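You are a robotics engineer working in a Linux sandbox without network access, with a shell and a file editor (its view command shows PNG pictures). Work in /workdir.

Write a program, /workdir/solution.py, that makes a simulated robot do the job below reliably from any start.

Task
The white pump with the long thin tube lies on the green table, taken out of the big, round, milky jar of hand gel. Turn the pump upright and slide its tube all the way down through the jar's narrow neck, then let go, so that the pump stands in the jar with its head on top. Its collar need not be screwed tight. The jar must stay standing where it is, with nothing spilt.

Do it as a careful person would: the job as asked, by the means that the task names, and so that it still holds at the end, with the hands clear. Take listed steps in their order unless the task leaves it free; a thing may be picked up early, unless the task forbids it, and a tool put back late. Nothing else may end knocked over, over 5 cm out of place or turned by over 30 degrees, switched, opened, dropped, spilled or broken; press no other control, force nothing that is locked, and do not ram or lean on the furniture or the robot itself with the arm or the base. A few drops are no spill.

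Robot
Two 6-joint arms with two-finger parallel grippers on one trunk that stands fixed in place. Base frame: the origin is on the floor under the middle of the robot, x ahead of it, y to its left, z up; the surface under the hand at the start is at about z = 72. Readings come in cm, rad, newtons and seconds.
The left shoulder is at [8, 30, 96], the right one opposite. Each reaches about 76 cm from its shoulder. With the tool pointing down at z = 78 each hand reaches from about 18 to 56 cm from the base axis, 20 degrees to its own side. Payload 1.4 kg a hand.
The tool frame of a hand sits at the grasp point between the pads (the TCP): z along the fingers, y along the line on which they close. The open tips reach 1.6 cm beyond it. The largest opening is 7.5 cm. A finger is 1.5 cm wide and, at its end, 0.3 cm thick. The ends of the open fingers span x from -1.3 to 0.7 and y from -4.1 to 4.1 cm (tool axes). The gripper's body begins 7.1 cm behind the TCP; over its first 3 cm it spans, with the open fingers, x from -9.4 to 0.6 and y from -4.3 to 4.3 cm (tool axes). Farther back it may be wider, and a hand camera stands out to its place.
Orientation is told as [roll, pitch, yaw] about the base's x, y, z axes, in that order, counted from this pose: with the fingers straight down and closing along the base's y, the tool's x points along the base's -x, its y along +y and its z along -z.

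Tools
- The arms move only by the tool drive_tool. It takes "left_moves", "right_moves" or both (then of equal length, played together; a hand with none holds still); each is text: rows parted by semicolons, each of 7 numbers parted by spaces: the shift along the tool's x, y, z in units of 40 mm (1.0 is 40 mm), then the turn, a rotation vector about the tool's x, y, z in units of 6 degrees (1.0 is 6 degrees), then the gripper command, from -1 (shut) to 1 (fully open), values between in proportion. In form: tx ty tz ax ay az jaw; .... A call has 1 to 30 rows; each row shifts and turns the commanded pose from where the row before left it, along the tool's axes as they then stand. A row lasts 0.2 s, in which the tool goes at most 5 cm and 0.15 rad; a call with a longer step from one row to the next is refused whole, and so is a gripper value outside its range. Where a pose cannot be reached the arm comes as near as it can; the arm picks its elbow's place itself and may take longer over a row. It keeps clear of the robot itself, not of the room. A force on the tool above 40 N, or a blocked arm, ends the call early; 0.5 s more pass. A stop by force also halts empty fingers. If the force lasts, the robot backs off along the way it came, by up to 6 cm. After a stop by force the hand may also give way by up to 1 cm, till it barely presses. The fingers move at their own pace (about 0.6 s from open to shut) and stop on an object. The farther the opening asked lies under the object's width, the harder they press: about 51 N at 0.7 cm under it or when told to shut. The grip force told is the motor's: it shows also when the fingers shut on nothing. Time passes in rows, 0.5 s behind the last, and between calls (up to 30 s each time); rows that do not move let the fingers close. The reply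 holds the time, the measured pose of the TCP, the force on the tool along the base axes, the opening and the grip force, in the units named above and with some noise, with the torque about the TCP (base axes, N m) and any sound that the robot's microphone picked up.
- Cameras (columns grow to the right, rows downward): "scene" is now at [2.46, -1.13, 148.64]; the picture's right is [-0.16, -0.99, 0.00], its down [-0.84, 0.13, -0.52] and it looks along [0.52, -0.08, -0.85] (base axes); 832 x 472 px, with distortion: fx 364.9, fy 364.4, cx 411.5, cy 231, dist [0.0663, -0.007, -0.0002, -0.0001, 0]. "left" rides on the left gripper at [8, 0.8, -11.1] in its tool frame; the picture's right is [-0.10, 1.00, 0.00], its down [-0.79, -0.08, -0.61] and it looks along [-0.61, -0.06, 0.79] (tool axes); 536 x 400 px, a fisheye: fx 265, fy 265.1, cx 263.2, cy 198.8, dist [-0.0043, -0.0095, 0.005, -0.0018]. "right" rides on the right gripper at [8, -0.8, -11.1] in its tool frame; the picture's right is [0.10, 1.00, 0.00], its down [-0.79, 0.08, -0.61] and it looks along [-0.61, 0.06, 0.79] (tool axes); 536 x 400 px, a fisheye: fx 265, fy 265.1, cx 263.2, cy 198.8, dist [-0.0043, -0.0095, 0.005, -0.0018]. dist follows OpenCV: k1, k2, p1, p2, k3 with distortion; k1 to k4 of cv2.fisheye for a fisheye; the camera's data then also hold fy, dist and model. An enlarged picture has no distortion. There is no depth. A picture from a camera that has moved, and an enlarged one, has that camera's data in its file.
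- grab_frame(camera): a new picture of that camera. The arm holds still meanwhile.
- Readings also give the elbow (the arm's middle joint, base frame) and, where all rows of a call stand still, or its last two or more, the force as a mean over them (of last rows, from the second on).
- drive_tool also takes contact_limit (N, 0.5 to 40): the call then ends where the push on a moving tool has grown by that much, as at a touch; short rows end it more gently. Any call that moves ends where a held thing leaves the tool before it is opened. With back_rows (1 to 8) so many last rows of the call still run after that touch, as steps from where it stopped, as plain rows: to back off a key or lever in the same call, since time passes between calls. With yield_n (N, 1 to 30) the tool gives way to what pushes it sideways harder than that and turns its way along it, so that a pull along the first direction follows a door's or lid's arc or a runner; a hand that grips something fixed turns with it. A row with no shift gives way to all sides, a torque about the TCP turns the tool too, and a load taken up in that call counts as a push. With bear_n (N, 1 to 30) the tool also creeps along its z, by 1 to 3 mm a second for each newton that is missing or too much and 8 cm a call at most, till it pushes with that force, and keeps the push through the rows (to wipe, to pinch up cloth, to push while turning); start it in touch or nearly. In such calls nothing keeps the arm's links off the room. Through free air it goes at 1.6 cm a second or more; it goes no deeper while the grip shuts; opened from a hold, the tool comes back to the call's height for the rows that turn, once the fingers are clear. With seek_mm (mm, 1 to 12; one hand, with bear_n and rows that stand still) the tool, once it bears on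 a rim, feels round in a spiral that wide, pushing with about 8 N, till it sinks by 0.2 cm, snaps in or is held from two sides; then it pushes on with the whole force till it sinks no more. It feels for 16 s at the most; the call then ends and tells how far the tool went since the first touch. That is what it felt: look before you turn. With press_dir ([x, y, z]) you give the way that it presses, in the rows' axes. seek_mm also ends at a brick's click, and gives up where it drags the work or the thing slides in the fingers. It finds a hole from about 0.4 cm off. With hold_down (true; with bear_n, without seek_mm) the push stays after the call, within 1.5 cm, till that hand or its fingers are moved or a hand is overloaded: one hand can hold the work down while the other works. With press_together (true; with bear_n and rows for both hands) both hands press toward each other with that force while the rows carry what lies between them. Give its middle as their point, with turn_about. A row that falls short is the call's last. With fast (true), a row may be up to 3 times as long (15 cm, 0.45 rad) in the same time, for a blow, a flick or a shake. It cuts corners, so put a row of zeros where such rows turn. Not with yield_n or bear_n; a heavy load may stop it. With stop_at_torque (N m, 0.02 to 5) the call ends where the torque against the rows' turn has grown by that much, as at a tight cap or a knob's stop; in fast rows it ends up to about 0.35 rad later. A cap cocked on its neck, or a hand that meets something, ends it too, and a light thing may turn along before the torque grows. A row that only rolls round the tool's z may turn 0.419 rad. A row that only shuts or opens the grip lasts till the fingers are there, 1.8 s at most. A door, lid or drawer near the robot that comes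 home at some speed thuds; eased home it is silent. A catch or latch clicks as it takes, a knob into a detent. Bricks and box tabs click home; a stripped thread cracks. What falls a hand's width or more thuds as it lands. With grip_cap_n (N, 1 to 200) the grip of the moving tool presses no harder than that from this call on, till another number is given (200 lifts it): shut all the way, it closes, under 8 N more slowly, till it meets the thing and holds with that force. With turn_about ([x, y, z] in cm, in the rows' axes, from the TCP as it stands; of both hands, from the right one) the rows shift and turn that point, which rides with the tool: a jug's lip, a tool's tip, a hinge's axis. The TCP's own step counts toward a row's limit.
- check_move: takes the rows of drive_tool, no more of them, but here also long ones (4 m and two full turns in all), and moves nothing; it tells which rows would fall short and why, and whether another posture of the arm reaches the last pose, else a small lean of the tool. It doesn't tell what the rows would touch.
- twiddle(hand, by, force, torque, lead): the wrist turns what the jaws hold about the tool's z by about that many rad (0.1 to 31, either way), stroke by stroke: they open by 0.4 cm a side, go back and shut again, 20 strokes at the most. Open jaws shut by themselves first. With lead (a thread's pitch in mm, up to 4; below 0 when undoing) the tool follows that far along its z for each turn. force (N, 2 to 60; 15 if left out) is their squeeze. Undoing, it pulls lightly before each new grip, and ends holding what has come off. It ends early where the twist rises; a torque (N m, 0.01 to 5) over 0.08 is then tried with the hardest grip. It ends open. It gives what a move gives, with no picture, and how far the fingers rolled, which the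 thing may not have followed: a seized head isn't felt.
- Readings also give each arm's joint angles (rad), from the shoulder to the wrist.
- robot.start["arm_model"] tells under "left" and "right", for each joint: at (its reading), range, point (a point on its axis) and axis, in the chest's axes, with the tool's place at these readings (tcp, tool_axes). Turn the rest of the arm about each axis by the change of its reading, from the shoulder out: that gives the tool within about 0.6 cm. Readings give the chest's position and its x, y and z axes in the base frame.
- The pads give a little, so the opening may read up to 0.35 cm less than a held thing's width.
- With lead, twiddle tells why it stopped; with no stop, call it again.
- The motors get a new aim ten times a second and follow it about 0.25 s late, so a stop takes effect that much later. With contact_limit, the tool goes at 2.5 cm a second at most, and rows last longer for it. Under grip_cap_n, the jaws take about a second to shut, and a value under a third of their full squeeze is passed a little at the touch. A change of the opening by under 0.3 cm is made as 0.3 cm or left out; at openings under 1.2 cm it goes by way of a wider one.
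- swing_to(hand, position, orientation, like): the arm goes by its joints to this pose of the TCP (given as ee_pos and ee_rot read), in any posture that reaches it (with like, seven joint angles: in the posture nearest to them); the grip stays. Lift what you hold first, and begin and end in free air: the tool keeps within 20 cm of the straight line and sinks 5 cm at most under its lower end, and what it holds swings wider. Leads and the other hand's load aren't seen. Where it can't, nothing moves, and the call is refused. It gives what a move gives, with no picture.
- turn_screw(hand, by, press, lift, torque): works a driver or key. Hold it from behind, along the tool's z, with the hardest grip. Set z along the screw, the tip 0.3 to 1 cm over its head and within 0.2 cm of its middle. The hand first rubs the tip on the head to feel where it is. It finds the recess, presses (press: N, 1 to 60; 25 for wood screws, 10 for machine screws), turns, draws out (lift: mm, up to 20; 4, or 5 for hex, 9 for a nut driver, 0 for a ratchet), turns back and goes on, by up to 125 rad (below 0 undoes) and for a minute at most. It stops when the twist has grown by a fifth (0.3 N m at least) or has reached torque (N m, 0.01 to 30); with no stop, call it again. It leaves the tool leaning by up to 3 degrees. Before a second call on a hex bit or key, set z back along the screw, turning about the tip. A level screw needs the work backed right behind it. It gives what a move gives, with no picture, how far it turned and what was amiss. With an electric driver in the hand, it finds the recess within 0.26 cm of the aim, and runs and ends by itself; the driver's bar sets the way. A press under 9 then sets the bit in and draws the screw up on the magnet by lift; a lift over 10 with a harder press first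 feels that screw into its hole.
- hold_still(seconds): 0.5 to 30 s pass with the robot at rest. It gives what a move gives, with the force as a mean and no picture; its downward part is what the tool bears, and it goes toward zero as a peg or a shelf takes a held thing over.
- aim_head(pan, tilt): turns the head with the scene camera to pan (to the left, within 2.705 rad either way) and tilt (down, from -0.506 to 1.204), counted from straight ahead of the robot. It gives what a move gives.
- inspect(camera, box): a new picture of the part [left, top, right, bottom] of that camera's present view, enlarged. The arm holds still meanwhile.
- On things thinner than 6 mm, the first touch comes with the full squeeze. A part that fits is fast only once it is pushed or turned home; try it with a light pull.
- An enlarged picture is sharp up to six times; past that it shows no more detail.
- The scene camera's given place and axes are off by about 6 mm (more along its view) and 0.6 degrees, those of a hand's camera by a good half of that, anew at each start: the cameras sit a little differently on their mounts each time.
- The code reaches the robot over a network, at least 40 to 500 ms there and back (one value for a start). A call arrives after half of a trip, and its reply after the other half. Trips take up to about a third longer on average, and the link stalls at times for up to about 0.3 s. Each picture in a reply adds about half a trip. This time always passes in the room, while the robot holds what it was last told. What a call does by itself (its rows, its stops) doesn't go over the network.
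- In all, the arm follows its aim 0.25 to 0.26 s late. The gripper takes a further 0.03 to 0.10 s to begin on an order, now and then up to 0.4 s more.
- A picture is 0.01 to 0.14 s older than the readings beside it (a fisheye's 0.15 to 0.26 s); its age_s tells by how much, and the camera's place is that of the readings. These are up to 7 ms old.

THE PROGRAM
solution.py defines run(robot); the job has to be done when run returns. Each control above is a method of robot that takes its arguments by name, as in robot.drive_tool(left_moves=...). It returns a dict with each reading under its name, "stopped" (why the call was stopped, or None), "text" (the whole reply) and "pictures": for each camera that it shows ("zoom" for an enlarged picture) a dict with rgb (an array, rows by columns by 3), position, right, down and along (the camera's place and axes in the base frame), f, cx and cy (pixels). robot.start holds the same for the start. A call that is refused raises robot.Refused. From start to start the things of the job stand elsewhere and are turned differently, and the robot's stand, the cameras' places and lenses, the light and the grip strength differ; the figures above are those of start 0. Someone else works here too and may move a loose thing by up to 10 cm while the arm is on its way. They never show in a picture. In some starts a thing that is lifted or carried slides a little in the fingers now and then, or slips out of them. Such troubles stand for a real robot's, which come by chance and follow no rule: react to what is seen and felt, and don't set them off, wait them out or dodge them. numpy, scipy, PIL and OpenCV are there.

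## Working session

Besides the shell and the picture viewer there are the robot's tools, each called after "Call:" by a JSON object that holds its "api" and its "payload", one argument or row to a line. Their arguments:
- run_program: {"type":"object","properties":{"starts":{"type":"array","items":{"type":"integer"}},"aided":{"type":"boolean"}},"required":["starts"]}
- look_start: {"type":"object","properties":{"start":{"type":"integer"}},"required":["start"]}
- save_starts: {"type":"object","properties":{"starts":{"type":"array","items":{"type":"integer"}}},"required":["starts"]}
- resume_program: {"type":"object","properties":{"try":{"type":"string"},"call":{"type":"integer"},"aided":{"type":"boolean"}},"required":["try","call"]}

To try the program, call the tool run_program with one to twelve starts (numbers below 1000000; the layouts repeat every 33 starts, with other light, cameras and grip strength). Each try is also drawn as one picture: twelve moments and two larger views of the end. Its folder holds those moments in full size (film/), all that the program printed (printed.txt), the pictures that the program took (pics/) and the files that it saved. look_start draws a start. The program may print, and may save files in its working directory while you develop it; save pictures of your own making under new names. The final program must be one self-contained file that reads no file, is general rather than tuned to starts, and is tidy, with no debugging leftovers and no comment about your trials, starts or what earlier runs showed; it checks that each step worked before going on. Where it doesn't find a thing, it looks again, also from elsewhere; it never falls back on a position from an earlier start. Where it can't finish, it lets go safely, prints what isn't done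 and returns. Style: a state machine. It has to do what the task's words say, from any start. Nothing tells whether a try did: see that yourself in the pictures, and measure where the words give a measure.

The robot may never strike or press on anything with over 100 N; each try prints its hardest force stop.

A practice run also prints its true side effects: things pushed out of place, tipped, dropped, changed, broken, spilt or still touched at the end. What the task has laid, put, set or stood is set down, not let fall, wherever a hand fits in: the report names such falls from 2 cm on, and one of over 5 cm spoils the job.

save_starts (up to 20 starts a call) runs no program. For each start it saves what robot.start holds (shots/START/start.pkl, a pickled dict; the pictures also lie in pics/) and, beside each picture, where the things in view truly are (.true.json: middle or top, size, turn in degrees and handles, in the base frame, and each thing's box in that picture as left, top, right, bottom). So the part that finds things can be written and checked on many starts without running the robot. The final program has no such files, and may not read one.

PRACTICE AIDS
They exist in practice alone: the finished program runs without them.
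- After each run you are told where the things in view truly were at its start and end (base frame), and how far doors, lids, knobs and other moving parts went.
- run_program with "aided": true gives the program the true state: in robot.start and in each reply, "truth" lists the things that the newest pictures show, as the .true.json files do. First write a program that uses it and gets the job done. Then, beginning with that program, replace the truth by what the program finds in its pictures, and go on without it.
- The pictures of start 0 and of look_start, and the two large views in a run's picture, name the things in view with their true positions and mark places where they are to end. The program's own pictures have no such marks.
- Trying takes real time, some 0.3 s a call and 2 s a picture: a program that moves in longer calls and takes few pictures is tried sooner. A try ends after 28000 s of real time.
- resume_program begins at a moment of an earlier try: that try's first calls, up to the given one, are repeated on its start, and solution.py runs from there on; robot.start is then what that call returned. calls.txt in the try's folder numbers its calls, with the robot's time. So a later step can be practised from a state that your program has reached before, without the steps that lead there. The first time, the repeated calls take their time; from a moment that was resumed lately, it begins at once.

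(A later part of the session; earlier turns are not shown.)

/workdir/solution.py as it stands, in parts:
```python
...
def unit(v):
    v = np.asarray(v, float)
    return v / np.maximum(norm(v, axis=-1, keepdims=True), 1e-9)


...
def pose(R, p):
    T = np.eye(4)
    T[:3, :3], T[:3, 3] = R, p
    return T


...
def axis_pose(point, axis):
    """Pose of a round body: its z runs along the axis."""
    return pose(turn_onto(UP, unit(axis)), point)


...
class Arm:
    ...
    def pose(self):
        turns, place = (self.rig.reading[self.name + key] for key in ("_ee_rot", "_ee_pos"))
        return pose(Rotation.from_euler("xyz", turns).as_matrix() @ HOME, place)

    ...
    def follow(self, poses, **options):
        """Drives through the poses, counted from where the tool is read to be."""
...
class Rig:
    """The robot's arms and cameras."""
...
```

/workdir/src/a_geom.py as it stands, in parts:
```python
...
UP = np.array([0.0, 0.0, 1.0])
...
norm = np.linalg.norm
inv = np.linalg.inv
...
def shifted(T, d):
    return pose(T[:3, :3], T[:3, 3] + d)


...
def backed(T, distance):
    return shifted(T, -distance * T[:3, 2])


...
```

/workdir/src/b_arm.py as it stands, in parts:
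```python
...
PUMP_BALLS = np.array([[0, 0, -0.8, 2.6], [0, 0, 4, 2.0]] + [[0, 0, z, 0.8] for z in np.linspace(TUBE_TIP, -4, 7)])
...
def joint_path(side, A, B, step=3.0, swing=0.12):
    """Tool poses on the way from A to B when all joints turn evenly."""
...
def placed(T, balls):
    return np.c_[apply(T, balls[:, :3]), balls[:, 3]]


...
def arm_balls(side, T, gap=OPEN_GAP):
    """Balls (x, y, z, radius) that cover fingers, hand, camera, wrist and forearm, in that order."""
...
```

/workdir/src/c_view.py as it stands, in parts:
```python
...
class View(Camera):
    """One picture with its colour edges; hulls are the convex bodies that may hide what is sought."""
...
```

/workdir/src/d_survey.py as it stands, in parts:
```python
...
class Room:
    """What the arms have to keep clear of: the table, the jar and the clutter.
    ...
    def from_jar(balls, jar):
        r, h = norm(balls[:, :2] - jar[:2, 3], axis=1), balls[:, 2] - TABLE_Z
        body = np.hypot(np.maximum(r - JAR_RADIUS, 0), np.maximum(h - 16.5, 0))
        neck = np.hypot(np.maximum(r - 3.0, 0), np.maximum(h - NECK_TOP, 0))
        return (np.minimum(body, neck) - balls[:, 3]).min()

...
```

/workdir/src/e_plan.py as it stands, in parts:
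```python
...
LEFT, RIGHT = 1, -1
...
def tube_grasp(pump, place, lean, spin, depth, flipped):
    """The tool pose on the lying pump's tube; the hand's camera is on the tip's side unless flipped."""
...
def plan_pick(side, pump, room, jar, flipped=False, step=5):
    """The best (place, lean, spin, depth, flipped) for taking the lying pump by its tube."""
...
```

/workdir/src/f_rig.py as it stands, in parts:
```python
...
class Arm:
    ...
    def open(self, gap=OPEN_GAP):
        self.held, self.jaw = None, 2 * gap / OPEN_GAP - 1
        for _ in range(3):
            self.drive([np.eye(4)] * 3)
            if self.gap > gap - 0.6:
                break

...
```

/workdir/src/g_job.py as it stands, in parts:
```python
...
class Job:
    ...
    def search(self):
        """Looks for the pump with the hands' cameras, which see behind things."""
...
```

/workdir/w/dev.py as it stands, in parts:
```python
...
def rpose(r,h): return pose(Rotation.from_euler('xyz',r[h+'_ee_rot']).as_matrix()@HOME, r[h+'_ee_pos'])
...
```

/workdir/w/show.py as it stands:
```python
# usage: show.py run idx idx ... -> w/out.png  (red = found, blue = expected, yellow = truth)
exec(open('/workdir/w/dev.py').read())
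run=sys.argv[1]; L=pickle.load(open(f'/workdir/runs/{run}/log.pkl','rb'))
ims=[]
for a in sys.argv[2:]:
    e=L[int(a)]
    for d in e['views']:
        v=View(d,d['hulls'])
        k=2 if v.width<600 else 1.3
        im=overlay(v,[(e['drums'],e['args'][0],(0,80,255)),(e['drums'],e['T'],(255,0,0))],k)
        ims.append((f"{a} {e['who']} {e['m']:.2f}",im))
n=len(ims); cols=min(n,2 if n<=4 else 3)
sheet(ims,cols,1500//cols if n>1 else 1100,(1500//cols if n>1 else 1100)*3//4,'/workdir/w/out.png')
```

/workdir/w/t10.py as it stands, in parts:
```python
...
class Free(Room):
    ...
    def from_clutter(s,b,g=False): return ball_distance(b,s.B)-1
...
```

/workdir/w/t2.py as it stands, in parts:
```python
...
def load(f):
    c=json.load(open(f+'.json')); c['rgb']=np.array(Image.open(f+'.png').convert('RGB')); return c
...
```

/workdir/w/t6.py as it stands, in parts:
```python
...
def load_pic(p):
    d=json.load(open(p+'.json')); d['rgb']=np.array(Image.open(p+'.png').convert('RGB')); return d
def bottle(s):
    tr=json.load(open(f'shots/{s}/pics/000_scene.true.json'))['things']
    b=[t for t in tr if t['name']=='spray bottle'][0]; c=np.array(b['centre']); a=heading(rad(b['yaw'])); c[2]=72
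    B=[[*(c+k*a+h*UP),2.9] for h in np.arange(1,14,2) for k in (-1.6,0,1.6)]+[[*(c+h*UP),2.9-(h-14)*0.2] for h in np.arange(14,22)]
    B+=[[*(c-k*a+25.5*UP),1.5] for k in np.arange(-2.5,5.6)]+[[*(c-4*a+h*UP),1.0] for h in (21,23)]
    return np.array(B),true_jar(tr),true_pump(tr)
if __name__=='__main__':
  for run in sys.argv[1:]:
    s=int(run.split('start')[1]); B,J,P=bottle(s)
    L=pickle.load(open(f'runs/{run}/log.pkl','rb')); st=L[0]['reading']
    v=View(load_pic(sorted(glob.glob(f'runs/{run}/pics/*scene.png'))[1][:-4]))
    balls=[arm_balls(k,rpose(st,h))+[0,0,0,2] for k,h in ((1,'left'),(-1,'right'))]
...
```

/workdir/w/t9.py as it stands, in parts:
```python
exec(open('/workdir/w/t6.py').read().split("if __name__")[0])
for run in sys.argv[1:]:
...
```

Call:
{"api": "run_program", "payload": {
  "starts": [6,21,16,22,31],
  "aided": true
}}

```text
start 6: the program ran to its end; ended at 124 s after 87 calls; force stops 0; side effects: none; picture: runs/016_start6/film.png
truly, at the start (base frame, cm): pump collar middle [60.4, 11.7, 75.9], turned 78.0 degrees; hand gel pump jar middle [43.5, -1.6, 81.8], turned 138.0 degrees; measuring jug middle [40.3, -33.2, 79.2], turned -105.0 degrees; sixth empty oval bottle press disc middle [42.4, -52.3, 88.2], turned to 0.0 degrees (shut 0.0, open 22.0); white cap middle [42.4, -52.3, 86.8], turned 65.0 degrees; spray bottle middle [28.3, -11.3, 85.5], turned 135.0 degrees; empty oval bottle middle [42.4, -52.3, 79.7], turned 65.0 degrees; funnel middle [20.5, -43.1, 76.4], turned 165.0 degrees; fourth empty oval bottle press disc middle [48.4, -58.3, 88.2], turned to 0.0 degrees (shut 0.0, open 22.0); white cap middle [48.4, -58.3, 86.8], turned 51.0 degrees; empty oval bottle middle [48.4, -58.3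, 79.7], turned 51.0 degrees; empty oval bottle middle [35.4, -59.4, 79.7], turned 58.0 degrees; kitchen scale middle [66.5, -43.8, 72.9], turned 45.0 degrees; hand gel spout middle [69.4, 22.4, 72.8], turned to -0.0 degrees (shut -180.0, open 180.0); empty oval bottle middle [41.4, -65.4, 79.7], turned 44.0 degrees; hand gel pump middle [71.7, 18.4, 73.7], slid to -0.0 (shut 0.0, open 2.5)
truly, at the end (base frame, cm): pump collar middle [43.2, -1.7, 82.9], turned 166.0 degrees; hand gel pump jar middle [43.2, -1.7, 81.8], turned 139.0 degrees; sixth empty oval bottle press disc middle [42.4, -52.3, 88.2], turned to 0.0 degrees (shut 0.0, open 22.0); white cap middle [42.4, -52.3, 86.8], turned 65.0 degrees; fifth empty oval bottle press disc middle [35.4, -59.4, 88.2], turned to -0.0 degrees (shut 0.0, open 22.0); fourth empty oval bottle press disc middle [48.4, -58.3, 88.2], turned to 0.0 degrees (shut 0.0, open 22.0); spray bottle trigger middle [30.9, -13.9, 94.5], turned to -0.0 degrees (shut 0.0, open 20.0); white cap middle [35.4, -59.4, 86.8], turned 58.0 degrees; white cap middle [48.4, -58.3, 86.8], turned 51.0 degrees; third empty oval bottle press disc middle [41.4, -65.4, 88.2], turned to 0.0 degrees (shut 0.0, open 22.0); white cap middle [41.4, -65.4, 86.8], turned 44.0 degrees; measuring jug middle [40.3, -33.2, 79.2], turned -105.0 degrees; empty oval bottle middle [42.4, -52.3, 79.7], turned 65.0 degrees; second empty oval bottle press disc middle [54.4, -64.3, 88.2], turned to -0.0 degrees (shut 0.0, open 22.0); white cap middle [54.4, -64.3, 86.8], turned 37.0 degrees; empty oval bottle middle [35.4, -59.4, 79.7], turned 58.0 degrees
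truly, parts that move: sixth empty oval bottle press disc turns from 0 (shut) to 22 (open) degrees: 0 at the start, 0 to 0 on the way, 0 at the end; fourth empty oval bottle press disc turns from 0 (shut) to 22 (open) degrees: 0 at the start, 0 to 0 on the way, 0 at the end; hand gel spout turns from -180 (shut) to 180 (open) degrees: -0 at the start, -0 to -0 on the way, -0 at the end; hand gel pump slides from 0 (shut) to 25 (open) mm: -0 at the start, -0 to -0 on the way, -0 at the end; second empty oval bottle press disc turns from 0 (shut) to 22 (open) degrees: -0 at the start, -0 to -0 on the way, -0 at the end; fifth empty oval bottle press disc turns from 0 (shut) to 22 (open) degrees: -0 at the start, -0 to -0 on the way, -0 at the end; third empty oval bottle press disc turns from 0 (shut) to 22 (open) degrees: 0 at the start, 0 to 0 on the way, 0 at the end; spray bottle trigger turns from 0 (shut) to 20 (open) degrees: -0 at the start, -0 to -0 on the way, -0 at the end
Done: the pump stands in the jar.
survey pick offer take hover aim lower seat release check

start 21: the program ran to its end; ended at 110 s after 84 calls; force stops 0; side effects: none; picture: runs/016_start21/film.png
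truly, at the start (base frame, cm): pump collar middle [60.3, 11.6, 75.9], turned 78.0 degrees; hand gel pump jar middle [46.2, -11.4, 81.8], turned 38.0 degrees; measuring jug middle [40.3, -33.2, 79.2], turned -105.0 degrees; sixth empty oval bottle press disc middle [42.4, -52.3, 88.2], turned to 0.0 degrees (shut 0.0, open 22.0); white cap middle [42.4, -52.3, 86.8], turned 65.0 degrees; spray bottle middle [28.3, -11.3, 85.5], turned 135.0 degrees; empty oval bottle middle [42.4, -52.3, 79.7], turned 65.0 degrees; funnel middle [20.5, -43.1, 76.4], turned 165.0 degrees; fourth empty oval bottle press disc middle [48.4, -58.3, 88.2], turned to 0.0 degrees (shut 0.0, open 22.0); white cap middle [48.4, -58.3, 86.8], turned 51.0 degrees; white cap middle [35.4, -59.4, 86.8], turned 58.0 degrees; empty oval bottle middle [48.4, -58.3, 79.7], turned 51.0 degrees; empty oval bottle middle [35.4, -59.4, 79.7], turned 58.0 degrees; kitchen scale middle [66.5, -43.8, 72.9], turned 45.0 degrees; hand gel spout middle [69.3, 22.2, 72.8], turned to -0.0 degrees (shut -180.0, open 180.0); white cap middle [41.4, -65.4, 86.8], turned 44.0 degrees
truly, at the end (base frame, cm): pump collar middle [46.1, -11.4, 82.9], turned 157.0 degrees; hand gel pump jar middle [46.1, -11.4, 81.8], turned 38.0 degrees; sixth empty oval bottle press disc middle [42.4, -52.3, 88.2], turned to 0.0 degrees (shut 0.0, open 22.0); white cap middle [42.4, -52.3, 86.8], turned 65.0 degrees; fifth empty oval bottle press disc middle [35.4, -59.4, 88.2], turned to -0.0 degrees (shut 0.0, open 22.0); fourth empty oval bottle press disc middle [48.4, -58.3, 88.2], turned to 0.0 degrees (shut 0.0, open 22.0); spray bottle trigger middle [30.9, -13.9, 94.5], turned to -0.0 degrees (shut 0.0, open 20.0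); hand gel pump middle [46.1, -11.4, 96.2], slid to -0.0 (shut 0.0, open 2.5); white cap middle [35.4, -59.4, 86.8], turned 58.0 degrees; white cap middle [48.4, -58.3, 86.8], turned 51.0 degrees; third empty oval bottle press disc middle [41.4, -65.4, 88.2], turned to 0.0 degrees (shut 0.0, open 22.0); white cap middle [41.4, -65.4, 86.8], turned 44.0 degrees; hand gel spout middle [48.0, -7.2, 96.4], turned to -0.0 degrees (shut -180.0, open 180.0); measuring jug middle [40.3, -33.2, 79.2], turned -105.0 degrees; empty oval bottle middle [42.4, -52.3, 79.7], turned 65.0 degrees; second empty oval bottle press disc middle [54.4, -64.3, 88.2], turned to -0.0 degrees (shut 0.0, open 22.0)
truly, parts that move: sixth empty oval bottle press disc turns from 0 (shut) to 22 (open) degrees: 0 at the start, 0 to 0 on the way, 0 at the end; fourth empty oval bottle press disc turns from 0 (shut) to 22 (open) degrees: 0 at the start, 0 to 0 on the way, 0 at the end; hand gel spout turns from -180 (shut) to 180 (open) degrees: -0 at the start, -0 to -0 on the way, -0 at the end; second empty oval bottle press disc turns from 0 (shut) to 22 (open) degrees: -0 at the start, -0 to -0 on the way, -0 at the end; fifth empty oval bottle press disc turns from 0 (shut) to 22 (open) degrees: -0 at the start, -0 to -0 on the way, -0 at the end; third empty oval bottle press disc turns from 0 (shut) to 22 (open) degrees: 0 at the start, 0 to 0 on the way, 0 at the end; spray bottle trigger turns from 0 (shut) to 20 (open) degrees: -0 at the start, -0 to -0 on the way, -0 at the end; hand gel pump slides from 0 (shut) to 25 (open) mm: -0 at the start, -0 to -0 on the way, -0 at the end
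Done: the pump stands in the jar.
survey pick offer take hover aim lower seat release check

start 16: the program ran to its end; ended at 146 s after 85 calls; force stops 0; side effects: none; picture: runs/016_start16/film.png
truly, at the start (base frame, cm): pump collar middle [59.4, 16.0, 75.9], turned 122.0 degrees; hand gel pump jar middle [60.5, -6.3, 81.8], turned -85.0 degrees; spray bottle middle [53.0, -23.0, 85.5], turned 180.0 degrees; spray bottle trigger middle [56.7, -23.0, 94.5], turned to -0.0 degrees (shut 0.0, open 20.0); hand gel spout middle [58.3, 29.8, 72.8], turned to -0.0 degrees (shut -180.0, open 180.0); hand gel pump middle [62.7, 28.6, 73.7], slid to -0.0 (shut 0.0, open 2.5); blue ink pad middle [69.2, 25.0, 72.6], turned 179.0 degrees; measuring jug middle [77.0, -30.0, 79.2], turned -60.0 degrees; funnel middle [70.0, -51.0, 76.4], turned -150.0 degrees
truly, at the end (base frame, cm): pump collar middle [61.0, -6.9, 82.9], turned 101.0 degrees; hand gel pump jar middle [61.0, -6.9, 81.8], turned -82.0 degrees; spray bottle trigger middle [56.7, -23.0, 94.5], turned to -0.0 degrees (shut 0.0, open 20.0); spray bottle middle [53.0, -23.0, 85.5], turned 180.0 degrees
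truly, parts that move: spray bottle trigger turns from 0 (shut) to 20 (open) degrees: -0 at the start, -0 to -0 on the way, -0 at the end; hand gel spout turns from -180 (shut) to 180 (open) degrees: -0 at the start, -0.1 to -0 on the way, 0 at the end; hand gel pump slides from 0 (shut) to 25 (open) mm: -0 at the start, -0 to -0 on the way, -0 at the end
Done: the pump stands in the jar.
survey pick offer take hover aim lower seat release check

start 22: the program ran to its end; ended at 173 s after 117 calls; force stops 0; side effects: none; picture: runs/016_start22/film.png
truly, at the start (base frame, cm): pump collar middle [59.9, 12.6, 75.9], turned 74.0 degrees; hand gel pump jar middle [42.6, -3.2, 81.8], turned -10.0 degrees; measuring jug middle [40.3, -33.2, 79.2], turned -105.0 degrees; sixth empty oval bottle press disc middle [42.4, -52.3, 88.2], turned to 0.0 degrees (shut 0.0, open 22.0); white cap middle [42.4, -52.3, 86.8], turned 65.0 degrees; spray bottle middle [28.3, -11.3, 85.5], turned 135.0 degrees; empty oval bottle middle [42.4, -52.3, 79.7], turned 65.0 degrees; funnel middle [20.5, -43.1, 76.4], turned 165.0 degrees; fourth empty oval bottle press disc middle [48.4, -58.3, 88.2], turned to 0.0 degrees (shut 0.0, open 22.0); white cap middle [48.4, -58.3, 86.8], turned 51.0 degrees; empty oval bottle middle [48.4, -58.3, 79.7], turned 51.0 degrees; empty oval bottle middle [35.4, -59.4, 79.7], turned 58.0 degrees; kitchen scale middle [66.5, -43.8, 72.9], turned 45.0 degrees; hand gel spout middle [69.6, 22.6, 72.8], turned to -0.0 degrees (shut -180.0, open 180.0); empty oval bottle middle [41.4, -65.4, 79.7], turned 44.0 degrees; hand gel pump middle [71.6, 18.5, 73.7], slid to -0.0 (shut 0.0, open 2.5)
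truly, at the end (base frame, cm): pump collar middle [42.4, -3.4, 82.9], turned -94.0 degrees; hand gel pump jar middle [42.4, -3.4, 81.8], turned -11.0 degrees; sixth empty oval bottle press disc middle [42.4, -52.3, 88.2], turned to 0.0 degrees (shut 0.0, open 22.0); white cap middle [42.4, -52.3, 86.8], turned 65.0 degrees; fifth empty oval bottle press disc middle [35.4, -59.4, 88.2], turned to -0.0 degrees (shut 0.0, open 22.0); fourth empty oval bottle press disc middle [48.4, -58.3, 88.2], turned to 0.0 degrees (shut 0.0, open 22.0); spray bottle trigger middle [30.9, -13.9, 94.5], turned to -0.0 degrees (shut 0.0, open 20.0); white cap middle [35.4, -59.4, 86.8], turned 58.0 degrees; white cap middle [48.4, -58.3, 86.8], turned 51.0 degrees; third empty oval bottle press disc middle [41.4, -65.4, 88.2], turned to 0.0 degrees (shut 0.0, open 22.0); measuring jug middle [40.3, -33.2, 79.2], turned -105.0 degrees; white cap middle [41.4, -65.4, 86.8], turned 44.0 degrees; empty oval bottle middle [42.4, -52.3, 79.7], turned 65.0 degrees; second empty oval bottle press disc middle [54.4, -64.3, 88.2], turned to -0.0 degrees (shut 0.0, open 22.0); white cap middle [54.4, -64.3, 86.8], turned 37.0 degrees; hand gel pump middle [42.4, -3.4, 96.2], slid to -0.0 (shut 0.0, open 2.5)
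truly, parts that move: sixth empty oval bottle press disc turns from 0 (shut) to 22 (open) degrees: 0 at the start, 0 to 0 on the way, 0 at the end; fourth empty oval bottle press disc turns from 0 (shut) to 22 (open) degrees: 0 at the start, 0 to 0 on the way, 0 at the end; hand gel spout turns from -180 (shut) to 180 (open) degrees: -0 at the start, -1.8 to -0 on the way, -1.8 at the end; hand gel pump slides from 0 (shut) to 25 (open) mm: -0 at the start, -0 to -0 on the way, -0 at the end; second empty oval bottle press disc turns from 0 (shut) to 22 (open) degrees: -0 at the start, -0 to -0 on the way, -0 at the end; fifth empty oval bottle press disc turns from 0 (shut) to 22 (open) degrees: -0 at the start, -0 to -0 on the way, -0 at the end; third empty oval bottle press disc turns from 0 (shut) to 22 (open) degrees: 0 at the start, 0 to 0 on the way, 0 at the end; spray bottle trigger turns from 0 (shut) to 20 (open) degrees: -0 at the start, -0 to -0 on the way, -0 at the end
Done: the pump stands in the jar.
survey pick offer take offer lay_down survey pick offer take hover aim lower seat release check

start 31: the program ran to its end; ended at 133 s after 86 calls; force stops 0; side effects: none; picture: runs/016_start31/film.png
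truly, at the start (base frame, cm): pump collar middle [63.8, 8.2, 75.9], turned 77.0 degrees; hand gel pump jar middle [63.9, -2.6, 81.8], turned -33.0 degrees; measuring jug middle [43.8, -36.8, 79.2], turned -105.0 degrees; spray bottle trigger middle [34.4, -17.4, 94.5], turned to -0.0 degrees (shut 0.0, open 20.0); spray bottle middle [31.8, -14.8, 85.5], turned 135.0 degrees; sixth empty oval bottle press disc middle [46.0, -55.9, 88.2], turned to 0.0 degrees (shut 0.0, open 22.0); white cap middle [46.0, -55.9, 86.8], turned 65.0 degrees; funnel middle [24.0, -46.7, 76.4], turned 165.0 degrees; empty oval bottle middle [46.0, -55.9, 79.7], turned 65.0 degrees; white cap middle [38.9, -62.9, 86.8], turned 58.0 degrees; fourth empty oval bottle press disc middle [52.0, -61.9, 88.2], turned to 0.0 degrees (shut 0.0, open 22.0); white cap middle [52.0, -61.9, 86.8], turned 51.0 degrees; empty oval bottle middle [38.9, -62.9, 79.7], turned 58.0 degrees; empty oval bottle middle [52.0, -61.9, 79.7], turned 51.0 degrees; kitchen scale middle [70.0, -47.4, 72.9], turned 45.0 degrees; hand gel spout middle [72.9, 18.9, 72.8], turned to -0.0 degrees (shut -180.0, open 180.0)
truly, at the end (base frame, cm): pump collar middle [63.5, -2.7, 82.9], turned 134.0 degrees; hand gel pump jar middle [63.5, -2.7, 81.8], turned -33.0 degrees; sixth empty oval bottle press disc middle [46.0, -55.9, 88.2], turned to 0.0 degrees (shut 0.0, open 22.0); white cap middle [46.0, -55.9, 86.8], turned 65.0 degrees; fifth empty oval bottle press disc middle [38.9, -62.9, 88.2], turned to -0.0 degrees (shut 0.0, open 22.0); white cap middle [38.9, -62.9, 86.8], turned 58.0 degrees; fourth empty oval bottle press disc middle [52.0, -61.9, 88.2], turned to 0.0 degrees (shut 0.0, open 22.0);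 measuring jug middle [43.8, -36.8, 79.2], turned -105.0 degrees; white cap middle [52.0, -61.9, 86.8], turned 51.0 degrees; third empty oval bottle press disc middle [44.9, -68.9, 88.2], turned to 0.0 degrees (shut 0.0, open 22.0); empty oval bottle middle [46.0, -55.9, 79.7], turned 65.0 degrees; white cap middle [44.9, -68.9, 86.8], turned 44.0 degrees
truly, parts that move: spray bottle trigger turns from 0 (shut) to 20 (open) degrees: -0 at the start, -0 to -0 on the way, -0 at the end; sixth empty oval bottle press disc turns from 0 (shut) to 22 (open) degrees: 0 at the start, 0 to 0 on the way, 0 at the end; fourth empty oval bottle press disc turns from 0 (shut) to 22 (open) degrees: 0 at the start, 0 to 0 on the way, 0 at the end; hand gel spout turns from -180 (shut) to 180 (open) degrees: -0 at the start, -0.2 to -0 on the way, -0.2 at the end; second empty oval bottle press disc turns from 0 (shut) to 22 (open) degrees: -0 at the start, -0 to -0 on the way, -0 at the end; fifth empty oval bottle press disc turns from 0 (shut) to 22 (open) degrees: -0 at the start, -0 to -0 on the way, -0 at the end; third empty oval bottle press disc turns from 0 (shut) to 22 (open) degrees: 0 at the start, 0 to 0 on the way, 0 at the end; hand gel pump slides from 0 (shut) to 25 (open) mm: -0 at the start, -0 to -0 on the way, -0 at the end
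Done: the pump stands in the jar.
survey pick offer take hover aim lower seat release check
```

```bash
cd /workdir && cat > w/sum.py <<'EOF'
import sys,re,glob,numpy as np
for d in sorted(glob.glob('/workdir/runs/'+sys.argv[1]+'_start*')):
    L=open(d+'/dbg.txt').read().split('\n'); st=None; ms={}; out=[]; errs=[]; F=[]
    for l in L:
        if l.startswith('STATE'): st=l.split()[1]
        m=re.match(r'  (\d+) c\d+ (\w+) (\w) m=([\d.]+)',l)
        if m: ms.setdefault({'see_lying_pump':'lying','see_from_hand':st,'see_swung':'sw','view_by_jar':'vj','see_over_jar':'oj','see_jar':'jar'}.get(m[2],m[2]),[]).append(float(m[4]))
        m=re.search(r'ERR \[(.*?)\]',l)
        if m: errs.append([float(x) for x in m[1].split()])
        if l.startswith('   !'): out.append(st+l[:170])
        if 'dip' in l: dip=l[l.index('dip'):]
        if ' check P' in l: ck=l[l.index('per'):l.index('per')+62]
        m=re.match(r'     \. \d+ \[.*?\] \[(.*?)\]',l)
        if m: F.append(np.linalg.norm(eval(m[1])))
    print(d.split('/')[-1],dip,' '.join('%s %.2f'%(k,max(v) if k=='lying' else min(v)) for k,v in ms.items()),'| err',np.abs(errs).max(0).round(2) if errs else '','F %.0f'%max(F+[0]),'|',ck if 'check' in ms else '')
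    for o in out[:4]: print('     ',o)
EOF
python3 w/sum.py 016; grep -v view_by_jar runs/016_start22/dbg.txt | awk '/STATE hover/{exit} 1' | cut -c1-170
```

```text
016_start16 dip 15 az 24 jar 0.72 lying 0.75 pick 0.68 sw 0.57 take 0.63 vj 0.56 oj 0.42 check 0.70 | err [0.3  0.47 0.18] F 15 | per [0.78 0.58] head 0.58 rel [ 0.13  0.   20.58] [ 0.01 -0.  
016_start21 dip 30 az 66 jar 0.61 lying 0.77 pick 0.72 sw 0.67 take 0.60 vj 0.47 oj 0.48 check 0.69 | err [0.3  0.18 0.5 ] F 12 | per [0.74 0.6 ] head 0.62 rel [-0.02 -0.   20.84] [-0.01  0.  
      release   ! 77 right 97.4 None ["right hand out of reach, approached as far as the arm can: row 1 (row 1: the arm can't take that pose from this posture; short by 0.0 cm and 0.0
016_start22 dip 30 az 85 jar 0.73 lying 0.79 pick 0.68 sw 0.20 take 0.59 vj 0.68 oj 0.64 check 0.72 | err [0.21 0.11 0.21] F 11 | per [0.71 0.69] head 0.62 rel [ 0.1  -0.05 20.54] [ 0.01 -0.  
      lay_down   ! 27 left 56.6 stopped in row 12 (left hand): the force on the tool changed by as much as was asked; the commanded pose now lies on the row's line, as far along as the
016_start31 dip 15 az 33 jar 0.72 lying 0.80 pick 0.72 sw 0.62 take 0.71 vj 0.65 oj 0.43 check 0.68 | err [0.74 0.86 0.6 ] F 14 | per [0.72 0.6 ] head 0.64 rel [ 0.02 -0.02 20.53] [ 0.   -0.01
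016_start6 dip 30 az 78 jar 0.73 lying 0.81 pick 0.71 sw 0.65 take 0.61 vj 0.62 oj 0.62 check 0.71 | err [0.24 0.08 0.2 ] F 13 | per [0.71 0.68] head 0.62 rel [ 0.06 -0.03 20.43] [ 0.01 -0.  
STATE survey t 0.0 call 0 gaps 7.5 7.5
  0 c7 see_jar J m=0.73 d=[-0.11 -0.02 -0.01] 0.2deg 0.3s
  1 c8 see_lying_pump P m=0.79 d=[-0.04  0.15 -0.19] 1.6deg 0.5s
  2 c8 see_lying_pump P m=0.59 d=[-0.1   0.21  0.24] 5.5deg 0.3s
  jar [41.7  -3.59] true [42.6 -3.2 72. ] pump (array([67.29, 16.12, 74.16]), array([ 0.88,  0.45, -0.16])) dip 30 az 85
STATE pick t 9.7 call 8 gaps 7.5 7.5
  3 c11 see_from_hand P m=0.73 d=[ 1.14  0.85 -1.44] 6.6deg err [-0.01  0.07 -1.53] 6.7 0.6s
  4 c14 see_from_hand P m=0.73 d=[ 0.25 -0.02  0.45] 1.1deg err [ 0.23  0.05 -1.08] 5.7 0.2s
STATE offer t 26.7 call 17 gaps 0.39 7.5
STATE take t 37.5 call 21 gaps 0.48 7.5
  5 c22 see_swung P m=0.22 d=[ 3.87  1.64 -6.4 ] 3.8deg err [0.01 7.96 1.04] 63.2 1.1s
  6 c22 see_swung P m=0.20 d=[ 2.73  2.44 -5.25] 7.9deg err [0.67 6.14 0.2 ] 46.9 0.9s
  7 c22 see_swung P m=0.25 d=[-7.67  2.18  2.15] 5.5deg err [-13.62  11.53  10.37] 78.8 0.9s
  8 c22 see_swung P m=0.57 d=[-0.6  -0.52  0.03] 20.6deg err [-1.34  1.27  2.51] 1.2 1.0s
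STATE offer t 37.5 call 22 gaps 0.48 7.5
STATE lay_down t 37.5 call 22 gaps 0.48 7.5
   ! 27 left 56.6 stopped in row 12 (left hand): the force on the tool changed by as much as was asked; the commanded pose now lies on the row's line, as far along as the
STATE survey t 59.5 call 29 gaps 4.49 7.5
  9 c34 see_jar J m=0.73 d=[-0.17 -0.04  0.12] 0.3deg 0.3s
  10 c35 see_lying_pump P m=0.78 d=[ 1.    1.18 -0.05] 2.0deg 0.5s
  11 c35 see_lying_pump P m=0.59 d=[1.09 1.34 0.26] 4.7deg 0.3s
  jar [41.63 -3.59] true [42.6 -3.2 72. ] pump (array([54.82, 23.76, 74.3 ]), array([ 0.76,  0.63, -0.14])) dip 30 az 85
STATE pick t 66.2 call 35 gaps 7.5 7.5
  12 c38 see_from_hand P m=0.76 d=[ 0.51  1.08 -0.63] 5.2deg err [-0.7   0.24 -0.59] 5.6 0.9s
  13 c41 see_from_hand P m=0.68 d=[ 0.14  0.02 -0.14] 0.1deg err [-0.56  0.26 -0.73] 5.7 0.2s
STATE offer t 82.8 call 44 gaps 0.32 7.5
STATE take t 94.8 call 48 gaps 0.32 7.5
  14 c49 see_swung P m=0.66 d=[-2.67  0.61  3.87] 11.8deg err [-1.56  0.83  3.08] 5.7 1.1s
  15 c52 see_from_hand P m=0.59 d=[-0.46  1.68  0.79] 0.9deg err [-2.14  0.86  3.58] 8.6 0.3s
  16 c56 see_from_hand P m=0.68 d=[ 0.42  1.23 -0.17] 6.8deg err [-1.78  0.54  2.99] 7.8 0.4s
  17 c63 see_swung P m=0.69 d=[ 0.22  0.37 -0.21] 1.4deg err [-1.92  0.71  2.93] 8.1 1.0s
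  held [-0.11  0.16  0.53] [-0.88 -0.01 -0.48] planned [-0.52  0.    0.  ] [-0.87  0.   -0.5 ]
```

View /workdir/runs/016_start22/film.png

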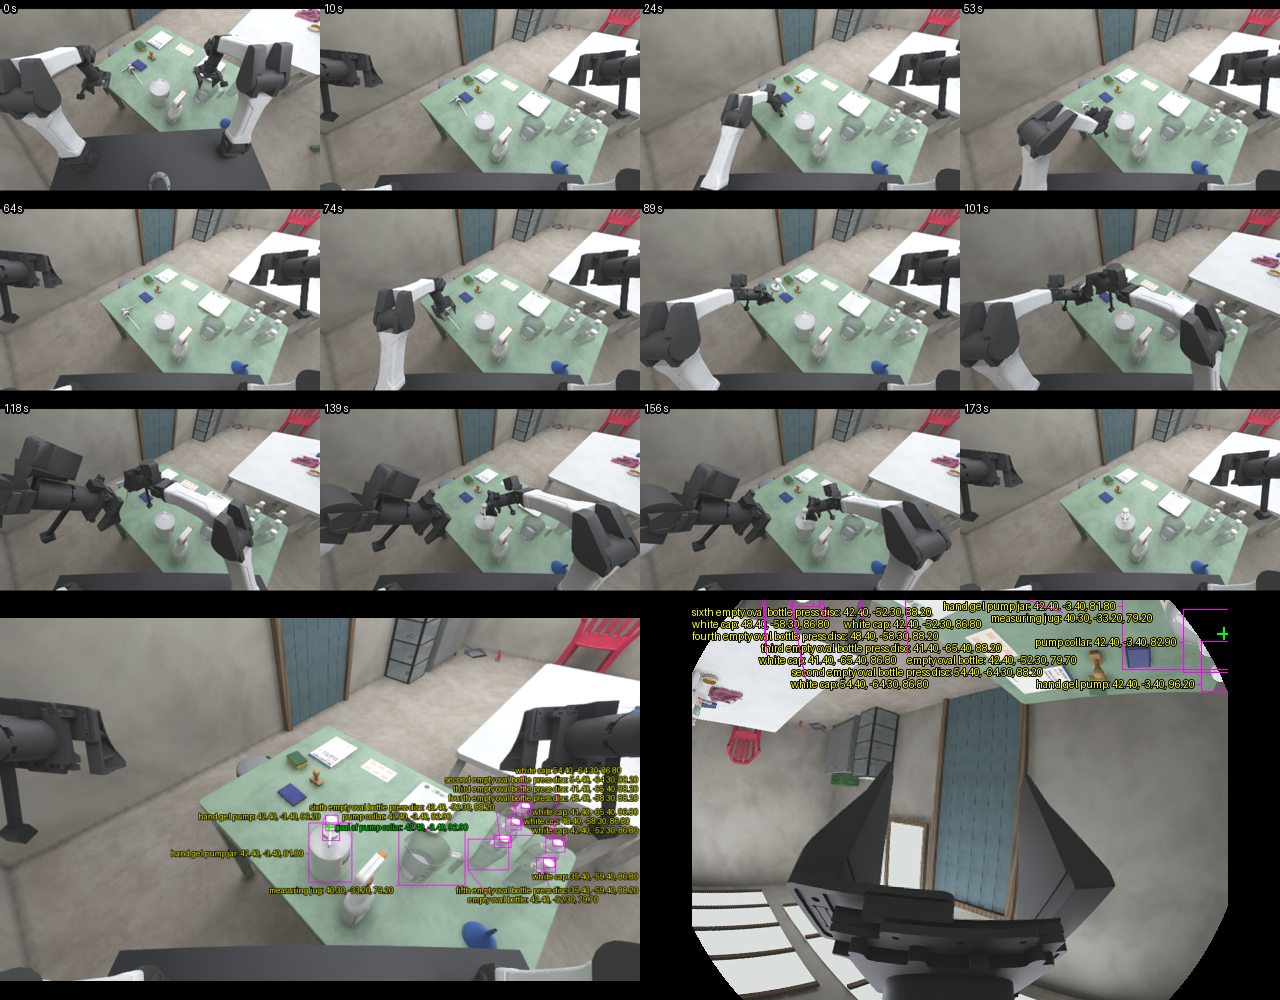

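```bash
cd /workdir && sed -n 12,24p runs/016_start22/calls.txt; ls runs/016_start22/pics | head -20; python3 - <<'EOF'
exec(open('/workdir/w/t6.py').read().split("if __name__")[0])
run='016_start22'; L=pickle.load(open(f'runs/{run}/log.pkl','rb'))
B,J,P=bottle(22)
v=View(load_pic(sorted(glob.glob(f'runs/{run}/pics/*scene.png'))[1][:-4]))
st=L[0]['reading']; Je=L[1]['jar']; Pe=L[1]['T']
balls=[arm_balls(k,rpose(st,h))+[0,0,0,2] for k,h in ((1,'left'),(-1,'right'))]
room=Room(v,np.vstack(balls+[placed(Je,np.array([[0,0,h,7.5] for h in (1,5,10,15)])),placed(Pe,PUMP_BALLS+[0,0,0,1.2])]))
g=plan_pick(LEFT,Pe,room,Je); G=tube_grasp(L[4]['T'],*g); held=inv(G)@L[4]['T']; print(g,G[:3,3])
A=shifted(backed(G,3),4*UP); give=rpose(L[5]['reading'],'left')
for T in [A]+joint_path(1,A,give):
    b=placed(T@held,PUMP_BALLS); print(T[:3,3],'head',b[1,:3],'tip',b[2,:3],'jar %.1f clutter %.1f'%(Room.from_jar(b,J),room.from_clutter(b)))
pickle.dump((A,give,held),open('w/exp.pkl','wb'))
print(repr(give.round(4).tolist()))
EOF
```

```text
12 21.0 s drive_tool
13 21.8 s drive_tool
14 21.9 s grab_frame
15 23.5 s drive_tool
16 25.1 s drive_tool
17 26.7 s drive_tool
18 32.5 s drive_tool
19 33.3 s drive_tool
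20 36.7 s drive_tool
21 37.5 s drive_tool
22 37.5 s grab_frame
23 45.1 s drive_tool
24 45.9 s drive_tool
000_left.json
000_left.png
000_right.json
000_right.png
000_scene.json
000_scene.png
007_scene.json
007_scene.png
008_zoom.json
008_zoom.png
009_zoom.json
009_zoom.png
013_left.json
013_left.png
016_left.json
016_left.png
026_right.json
026_right.png
041_scene.json
041_scene.png
(-11, np.float64(0.2617993877991494), np.float64(-0.5235987755982988), 0.4, False) [59.69 11.04 75.  ]
[58.69 12.12 81.61] head [70.98 20.13 79.  ] tip [51.94  8.07 83.54] jar 7.4 clutter 3.0
[58.47 11.67 83.15] head [71.47 18.75 81.47] tip [51.3   8.13 84.55] jar 7.1 clutter 2.2
[58.12 11.26 84.66] head [71.69 17.38 84.03] tip [50.63  8.25 85.48] jar 6.8 clutter 2.1
[57.67 10.89 86.14] head [71.64 16.05 86.66] tip [49.94  8.42 86.34] jar 6.5 clutter 2.4
[57.11 10.55 87.6 ] head [71.3  14.74 89.34] tip [49.24  8.62 87.12] jar 6.4 clutter 3.4
[56.44 10.26 89.02] head [70.68 13.49 92.02] tip [48.54  8.86 87.83] jar 6.2 clutter 5.0
[55.68 10.   90.4 ] head [69.76 12.29 94.7 ] tip [47.84  9.12 88.49] jar 6.2 clutter 7.0
[54.82  9.78 91.73] head [68.56 11.16 97.35] tip [47.16  9.41 89.1 ] jar 6.2 clutter 9.2
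[53.87  9.6  93.02] head [67.07 10.1  99.93] tip [46.48  9.71 89.67] jar 6.4 clutter 11.6
[52.83  9.45 94.26] head [ 65.3    9.11 102.42] tip [45.83 10.03 90.22] jar 6.6 clutter 14.0
[51.71  9.34 95.45] head [ 63.27   8.22 104.79] tip [45.18 10.35 90.74] jar 6.9 clutter 16.4
[50.51  9.26 96.58] head [ 60.99   7.41 107.02] tip [44.55 10.68 91.26] jar 7.3 clutter 18.9
[49.23  9.21 97.66] head [ 58.47   6.7  109.08] tip [43.93 11.   91.78] jar 7.7 clutter 21.1
[47.87  9.2  98.67] head [ 55.73   6.09 110.94] tip [43.31 11.32 92.31] jar 8.2 clutter 22.7
[46.44  9.22 99.63] head [ 52.8    5.58 112.6 ] tip [42.68 11.63 92.85] jar 8.7 clutter 23.9
[ 44.93   9.27 100.51] head [ 49.69   5.17 114.03] tip [42.04 11.94 93.42] jar 9.2 clutter 24.4
[ 43.36   9.35 101.33] head [ 46.44   4.87 115.2 ] tip [41.37 12.24 94.02] jar 9.8 clutter 24.2
[[-0.0776, 0.8238, 0.5616, 43.36], [0.1133, 0.5669, -0.8159, 9.35], [-0.9905, 0.0003, -0.1374, 101.33], [0.0, 0.0, 0.0, 1.0]]
```

```bash
cd /workdir && cat > w/exp_head.py <<'EOF'

import pickle
np.set_printoptions(precision=2, suppress=True, linewidth=170)
def truth(robot,cams=('scene','left')):
    d={}
    for c in cams: d.update({t['name']:t for t in robot.grab_frame(camera=c)['truth']})
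    c=np.array(d['pump collar']['centre'])
    a=unit(np.array(d['hand gel spout']['pivot'] if 'hand gel spout' in d else d['hand gel pump']['centre'])-c)
    j=np.array(d['hand gel pump jar']['centre'])*[1,1,0]+72*UP if 'hand gel pump jar' in d else None
    return axis_pose(c+9.7*a,a),j
def resumed(robot):
    st=dict(robot.start); st['pictures']={c:robot.grab_frame(camera=c)['pictures'][c] for c in ('left','right','scene')}
    robot.start=st
    return Rig(robot)
def extra(r): return [l[:260] for l in r['text'].split('\n') if not l.startswith(('time_s','left_','right_','chest','head pan')) and 'joints allow' not in l and 'stops so far' not in l]
EOF
cat src/[a-f]_*.py w/exp_head.py > solution.py; cat >> solution.py <<'EOF'
def run(robot):
    rig=resumed(robot); a=rig.left; a.jaw=-1
    def rep():
        P,j=truth(robot); H=inv(a.pose)@P; print(a.pose[:3,3],H[:3,3],H[:3,2],a.gap,rig.reading['left_grasp_force'])
    rep()
    give=np.array([[-0.0776, 0.8238, 0.5616, 43.36], [0.1133, 0.5669, -0.8159, 9.35], [-0.9905, 0.0003, -0.1374, 101.33], [0.0, 0.0, 0.0, 1.0]])
    give[:3,:3]=Rotation.from_matrix(give[:3,:3]).as_matrix()
    path=joint_path(1,a.pose,give)
    for k in range(0,len(path),4):
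        a.follow(path[k:k+4]); rep()
    for k in range(2):
        rig.reading=robot.hold_still(seconds=4); rep()
EOF
```

```text
(no output)
```

Call:
{"api": "resume_program", "payload": {
  "try": "016_start22",
  "call": 17,
  "aided": true
}}

```text
start 22: the program ran to its end; ended at 43 s after 23 calls; force stops 0; side effects: gel jar/cap is still touched; picture: runs/017_start22/film.png
truly, at the start (base frame, cm): pump collar middle [59.9, 12.6, 75.9], turned 74.0 degrees; hand gel pump jar middle [42.6, -3.2, 81.8], turned -10.0 degrees; measuring jug middle [40.3, -33.2, 79.2], turned -105.0 degrees; sixth empty oval bottle press disc middle [42.4, -52.3, 88.2], turned to 0.0 degrees (shut 0.0, open 22.0); white cap middle [42.4, -52.3, 86.8], turned 65.0 degrees; spray bottle middle [28.3, -11.3, 85.5], turned 135.0 degrees; empty oval bottle middle [42.4, -52.3, 79.7], turned 65.0 degrees; funnel middle [20.5, -43.1, 76.4], turned 165.0 degrees; fourth empty oval bottle press disc middle [48.4, -58.3, 88.2], turned to 0.0 degrees (shut 0.0, open 22.0); white cap middle [48.4, -58.3, 86.8], turned 51.0 degrees; empty oval bottle middle [48.4, -58.3, 79.7], turned 51.0 degrees; empty oval bottle middle [35.4, -59.4, 79.7], turned 58.0 degrees; kitchen scale middle [66.5, -43.8, 72.9], turned 45.0 degrees; hand gel spout middle [69.6, 22.6, 72.8], turned to -0.0 degrees (shut -180.0, open 180.0); empty oval bottle middle [41.4, -65.4, 79.7], turned 44.0 degrees; hand gel pump middle [71.6, 18.5, 73.7], slid to -0.0 (shut 0.0, open 2.5)
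truly, at the end (base frame, cm): pump collar middle [43.6, 8.4, 102.6], turned 29.0 degrees; hand gel pump jar middle [42.6, -3.2, 81.8], turned -10.0 degrees; hand gel pump middle [50.8, -2.6, 104.4], slid to -0.0 (shut 0.0, open 2.5); hand gel spout middle [49.5, -4.4, 100.3], turned to 0.0 degrees (shut -180.0, open 180.0); spray bottle trigger middle [30.9, -13.9, 94.5], turned to -0.0 degrees (shut 0.0, open 20.0); sixth empty oval bottle press disc middle [42.4, -52.3, 88.2], turned to 0.0 degrees (shut 0.0, open 22.0); white cap middle [42.4, -52.3, 86.8], turned 65.0 degrees; spray bottle middle [28.3, -11.3, 85.5], turned 135.0 degrees; fourth empty oval bottle press disc middle [48.4, -58.3, 88.2], turned to 0.0 degrees (shut 0.0, open 22.0); fifth empty oval bottle press disc middle [35.4, -59.4, 88.2], turned to -0.0 degrees (shut 0.0, open 22.0); white cap middle [48.4, -58.3, 86.8], turned 51.0 degrees; white cap middle [35.4, -59.4, 86.8], turned 58.0 degrees; measuring jug middle [40.3, -33.2, 79.2], turned -105.0 degrees; third empty oval bottle press disc middle [41.4, -65.4, 88.2], turned to 0.0 degrees (shut 0.0, open 22.0); white cap middle [41.4, -65.4, 86.8], turned 44.0 degrees; empty oval bottle middle [42.4, -52.3, 79.7], turned 65.0 degrees
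truly, parts that move: sixth empty oval bottle press disc turns from 0 (shut) to 22 (open) degrees: 0 at the start, 0 to 0 on the way, 0 at the end; fourth empty oval bottle press disc turns from 0 (shut) to 22 (open) degrees: 0 at the start, 0 to 0 on the way, 0 at the end; hand gel spout turns from -180 (shut) to 180 (open) degrees: -0 at the start, -0 to -0 on the way, 0 at the end; hand gel pump slides from 0 (shut) to 25 (open) mm: -0 at the start, -0 to -0 on the way, -0 at the end; second empty oval bottle press disc turns from 0 (shut) to 22 (open) degrees: -0 at the start, -0 to -0 on the way, -0 at the end; third empty oval bottle press disc turns from 0 (shut) to 22 (open) degrees: 0 at the start, 0 to 0 on the way, 0 at the end; fifth empty oval bottle press disc turns from 0 (shut) to 22 (open) degrees: -0 at the start, -0 to -0 on the way, -0 at the end; spray bottle trigger turns from 0 (shut) to 20 (open) degrees: -0 at the start, -0 to -0 on the way, -0 at the end
[58.6  11.8  80.45] [-10.07  -0.94   1.87] [-0.95 -0.11  0.28] 0.39 60.2
[57.13 10.84 86.83] [-3.44 -0.13 10.2 ] [-0.27 -0.03  0.96] 0.48 59.9
[53.91  9.56 92.55] [-3.46 -0.45 10.16] [-0.27 -0.03  0.96] 0.48 60.4
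[49.25  9.2  97.4 ] [-3.75 -0.37 10.15] [-0.27 -0.02  0.96] 0.48 60.1
[ 43.27   9.44 101.31] [-4.05 -0.44 10.28] [-0.26 -0.02  0.97] 0.48 59.9
[ 43.22   9.4  101.28] [-4.04 -0.38 10.2 ] [-0.27 -0.01  0.96] 0.48 59.4
[ 43.19   9.39 101.27] [-4.06 -0.41 10.21] [-0.27 -0.02  0.96] 0.48 59.6
```

```bash
cd /workdir && for s in 16 31 21; do grep "see_over_jar\|STATE seat\|swung" runs/016_start$s/dbg.txt | cut -c1-175; done
```

```text
  5 c23 see_swung P m=0.57 d=[ 0.22  0.38 -0.98] 7.0deg err [ 0.64  0.13 -0.83] 5.6 1.1s
  8 c33 see_swung P m=0.64 d=[ 0.08 -0.11 -0.05] 0.1deg err [ 0.78  0.63 -0.1 ] 5.4 1.3s
  12 c40 see_over_jar P m=0.64 d=[-0.43  0.32  0.41] 5.5deg per [0.66 0.59] head 0.33 rel [-0.45  0.3  42.08] [-0.02  0.1 ] ERR [ 0.09  0.14 -0.18] [-0.    0.01] 1.2s
  15 c44 see_over_jar P m=0.69 d=[ 0.01 -0.16 -0.04] 0.1deg per [0.78 0.61] head 0.37 rel [ 0.02 -0.22 40.58] [-0.01 -0.  ] ERR [ 0.09  0.15 -0.12] [-0.    0.01] 0.5s
  18 c48 see_over_jar P m=0.67 d=[-0.01 -0.23  0.2 ] 0.9deg per [0.8  0.58] head 0.35 rel [-0.12 -0.24 36.39] [-0.02 -0.01] ERR [ 0.05  0.11 -0.01] [-0.01  0.01] 0.5s
  21 c51 see_over_jar P m=0.58 d=[ 0.28 -0.29 -0.04] 2.1deg per [0.61 0.54] head 0.47 rel [ 0.34 -0.3  29.45] [ 0.03 -0.01] ERR [ 0.3  -0.1  -0.05] [ 0.02 -0.01] 0.5s
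  24 c54 see_over_jar P m=0.48 d=[ 0.03 -0.07  0.06] 1.3deg per [0.11 0.52] head 0.37 rel [ 0.07 -0.11 24.17] [ 0.03 -0.02] ERR [ 0.27 -0.14 -0.03] [ 0.03 -0.01] 0.7s
STATE seat t 98.1 call 54 gaps 7.5 4.53
  27 c58 see_over_jar P m=0.52 d=[-0.41  0.64  0.1 ] 1.0deg per [0.   0.52] head 0.35 rel [ 0.01  1.5  23.24] [0.09 0.2 ] ERR [-0.12  0.47  0.11] [ 0.05 -0.03] 0.5s
  30 c77 see_over_jar P m=0.42 d=[-0.48  0.78 -0.06] 2.9deg per [0.27 0.47] head 0.32 rel [-0.01  0.42 20.75] [ 0.05 -0.04] ERR [-0.01  0.42  0.15] [ 0.05 -0.04] 0.5s
  5 c23 see_swung P m=0.62 d=[-0.11  0.81  0.17] 2.7deg err [-0.18  0.65  1.26] 1.5 1.0s
  8 c34 see_swung P m=0.68 d=[-0.04  0.13  0.15] 1.5deg err [0.12 0.71 1.15] 2.6 1.4s
  12 c41 see_over_jar P m=0.63 d=[-0.74 -0.18 -1.52] 3.0deg per [0.61 0.59] head 0.28 rel [-0.67 -0.24 40.44] [0.06 0.  ] ERR [ 0.06 -0.08 -0.54] [-0.   -0.01] 1.4s
  15 c45 see_over_jar P m=0.67 d=[-0.05 -0.14 -0.13] 0.1deg per [0.62 0.66] head 0.23 rel [ 0.08 -0.12 40.09] [0.01 0.  ] ERR [-0.09 -0.09 -0.51] [-0.   -0.01] 0.5s
  18 c49 see_over_jar P m=0.67 d=[ 0.01 -0.08  0.18] 0.2deg per [0.66 0.63] head 0.29 rel [ 0.02 -0.25 36.08] [-0.01  0.  ] ERR [-0.08 -0.02 -0.32] [-0.01 -0.  ] 0.6s
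  21 c53 see_over_jar P m=0.56 d=[ 0.53 -0.62 -0.07] 3.9deg per [0.43 0.59] head 0.33 rel [ 0.56 -0.68 29.4 ] [ 0.04 -0.05] ERR [ 0.46 -0.65 -0.6 ] [ 0.04 -0.06] 0.6s
  24 c56 see_over_jar P m=0.48 d=[-0.19  0.17  0.18] 1.0deg per [0.31 0.54] head 0.33 rel [-0.17  0.25 24.24] [0.   0.01] ERR [ 0.34 -0.35 -0.35] [ 0.03 -0.05] 1.0s
STATE seat t 91.0 call 56 gaps 7.49 4.5
  27 c59 see_over_jar P m=0.44 d=[-0.02  0.22 -0.03] 0.4deg per [0.35 0.44] head 0.28 rel [ 0.65  0.79 22.98] [0.17 0.14] ERR [ 0.19 -0.33 -0.46] [ 0.03 -0.04] 0.7s
  30 c78 see_over_jar P m=0.43 d=[ 0.9  -0.78 -0.07] 6.4deg per [0.28 0.46] head 0.47 rel [ 0.74 -0.86 20.11] [-0.05  0.06] ERR [ 0.74 -0.86 -0.49] [-0.05  0.06] 0.6s
  5 c23 see_swung P m=0.68 d=[ 4.39 -0.57 -2.92] 5.1deg err [ 0.75 -0.15  0.06] 4.2 1.4s
  8 c32 see_swung P m=0.67 d=[ 0.21 -0.12 -0.07] 0.3deg err [ 0.61  0.15 -0.22] 4.1 1.1s
  12 c39 see_over_jar P m=0.63 d=[-0.76  0.76  0.76] 3.4deg per [0.62 0.61] head 0.35 rel [-0.9   0.72 42.73] [ 0.05 -0.03] ERR [-0.3   0.18  0.45] [-0.  0.] 1.3s
  15 c43 see_over_jar P m=0.66 d=[ 0.1  -0.06  0.08] 0.2deg per [0.68 0.61] head 0.40 rel [ 0.1  -0.09 40.4 ] [-0.  0.] ERR [-0.28  0.18  0.5 ] [-0.01  0.01] 0.7s
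  18 c46 see_over_jar P m=0.68 d=[ 0.08 -0.07 -0.16] 0.1deg per [0.7  0.64] head 0.43 rel [ 0.24 -0.17 35.81] [-0.  0.] ERR [-0.13  0.13  0.31] [-0.01  0.  ] 0.5s
  21 c50 see_over_jar P m=0.68 d=[ 0.19 -0.35 -0.09] 0.2deg per [0.71 0.62] head 0.45 rel [ 0.15 -0.35 29.63] [-0.01 -0.  ] ERR [-0.05  0.02  0.23] [-0.01  0.01] 0.9s
  24 c54 see_over_jar P m=0.61 d=[ 0.06  0.   -0.02] 0.2deg per [0.61 0.58] head 0.44 rel [ 0.07 -0.1  23.91] [ 0. -0.] ERR [ 0.   -0.03  0.21] [-0.01  0.01] 0.6s
STATE seat t 76.0 call 54 gaps 7.46 4.59
  27 c57 see_over_jar P m=0.48 d=[-0.13 -0.11 -0.44] 0.6deg per [0.34 0.51] head 0.32 rel [ 0.08  0.75 22.55] [0.11 0.21] ERR [-0.19 -0.01 -0.21] [-0.    0.02] 0.6s
  30 c76 see_over_jar P m=0.55 d=[0.08 0.19 0.53] 0.8deg per [0.49 0.55] head 0.43 rel [ 0.02 -0.01 20.84] [-0.01  0.02] ERR [ 0.02 -0.01  0.24] [-0.01  0.02] 0.7s
```

```bash
cd /workdir && python3 w/show.py 016_start31 21 27 30
```

```text
(no output)
```

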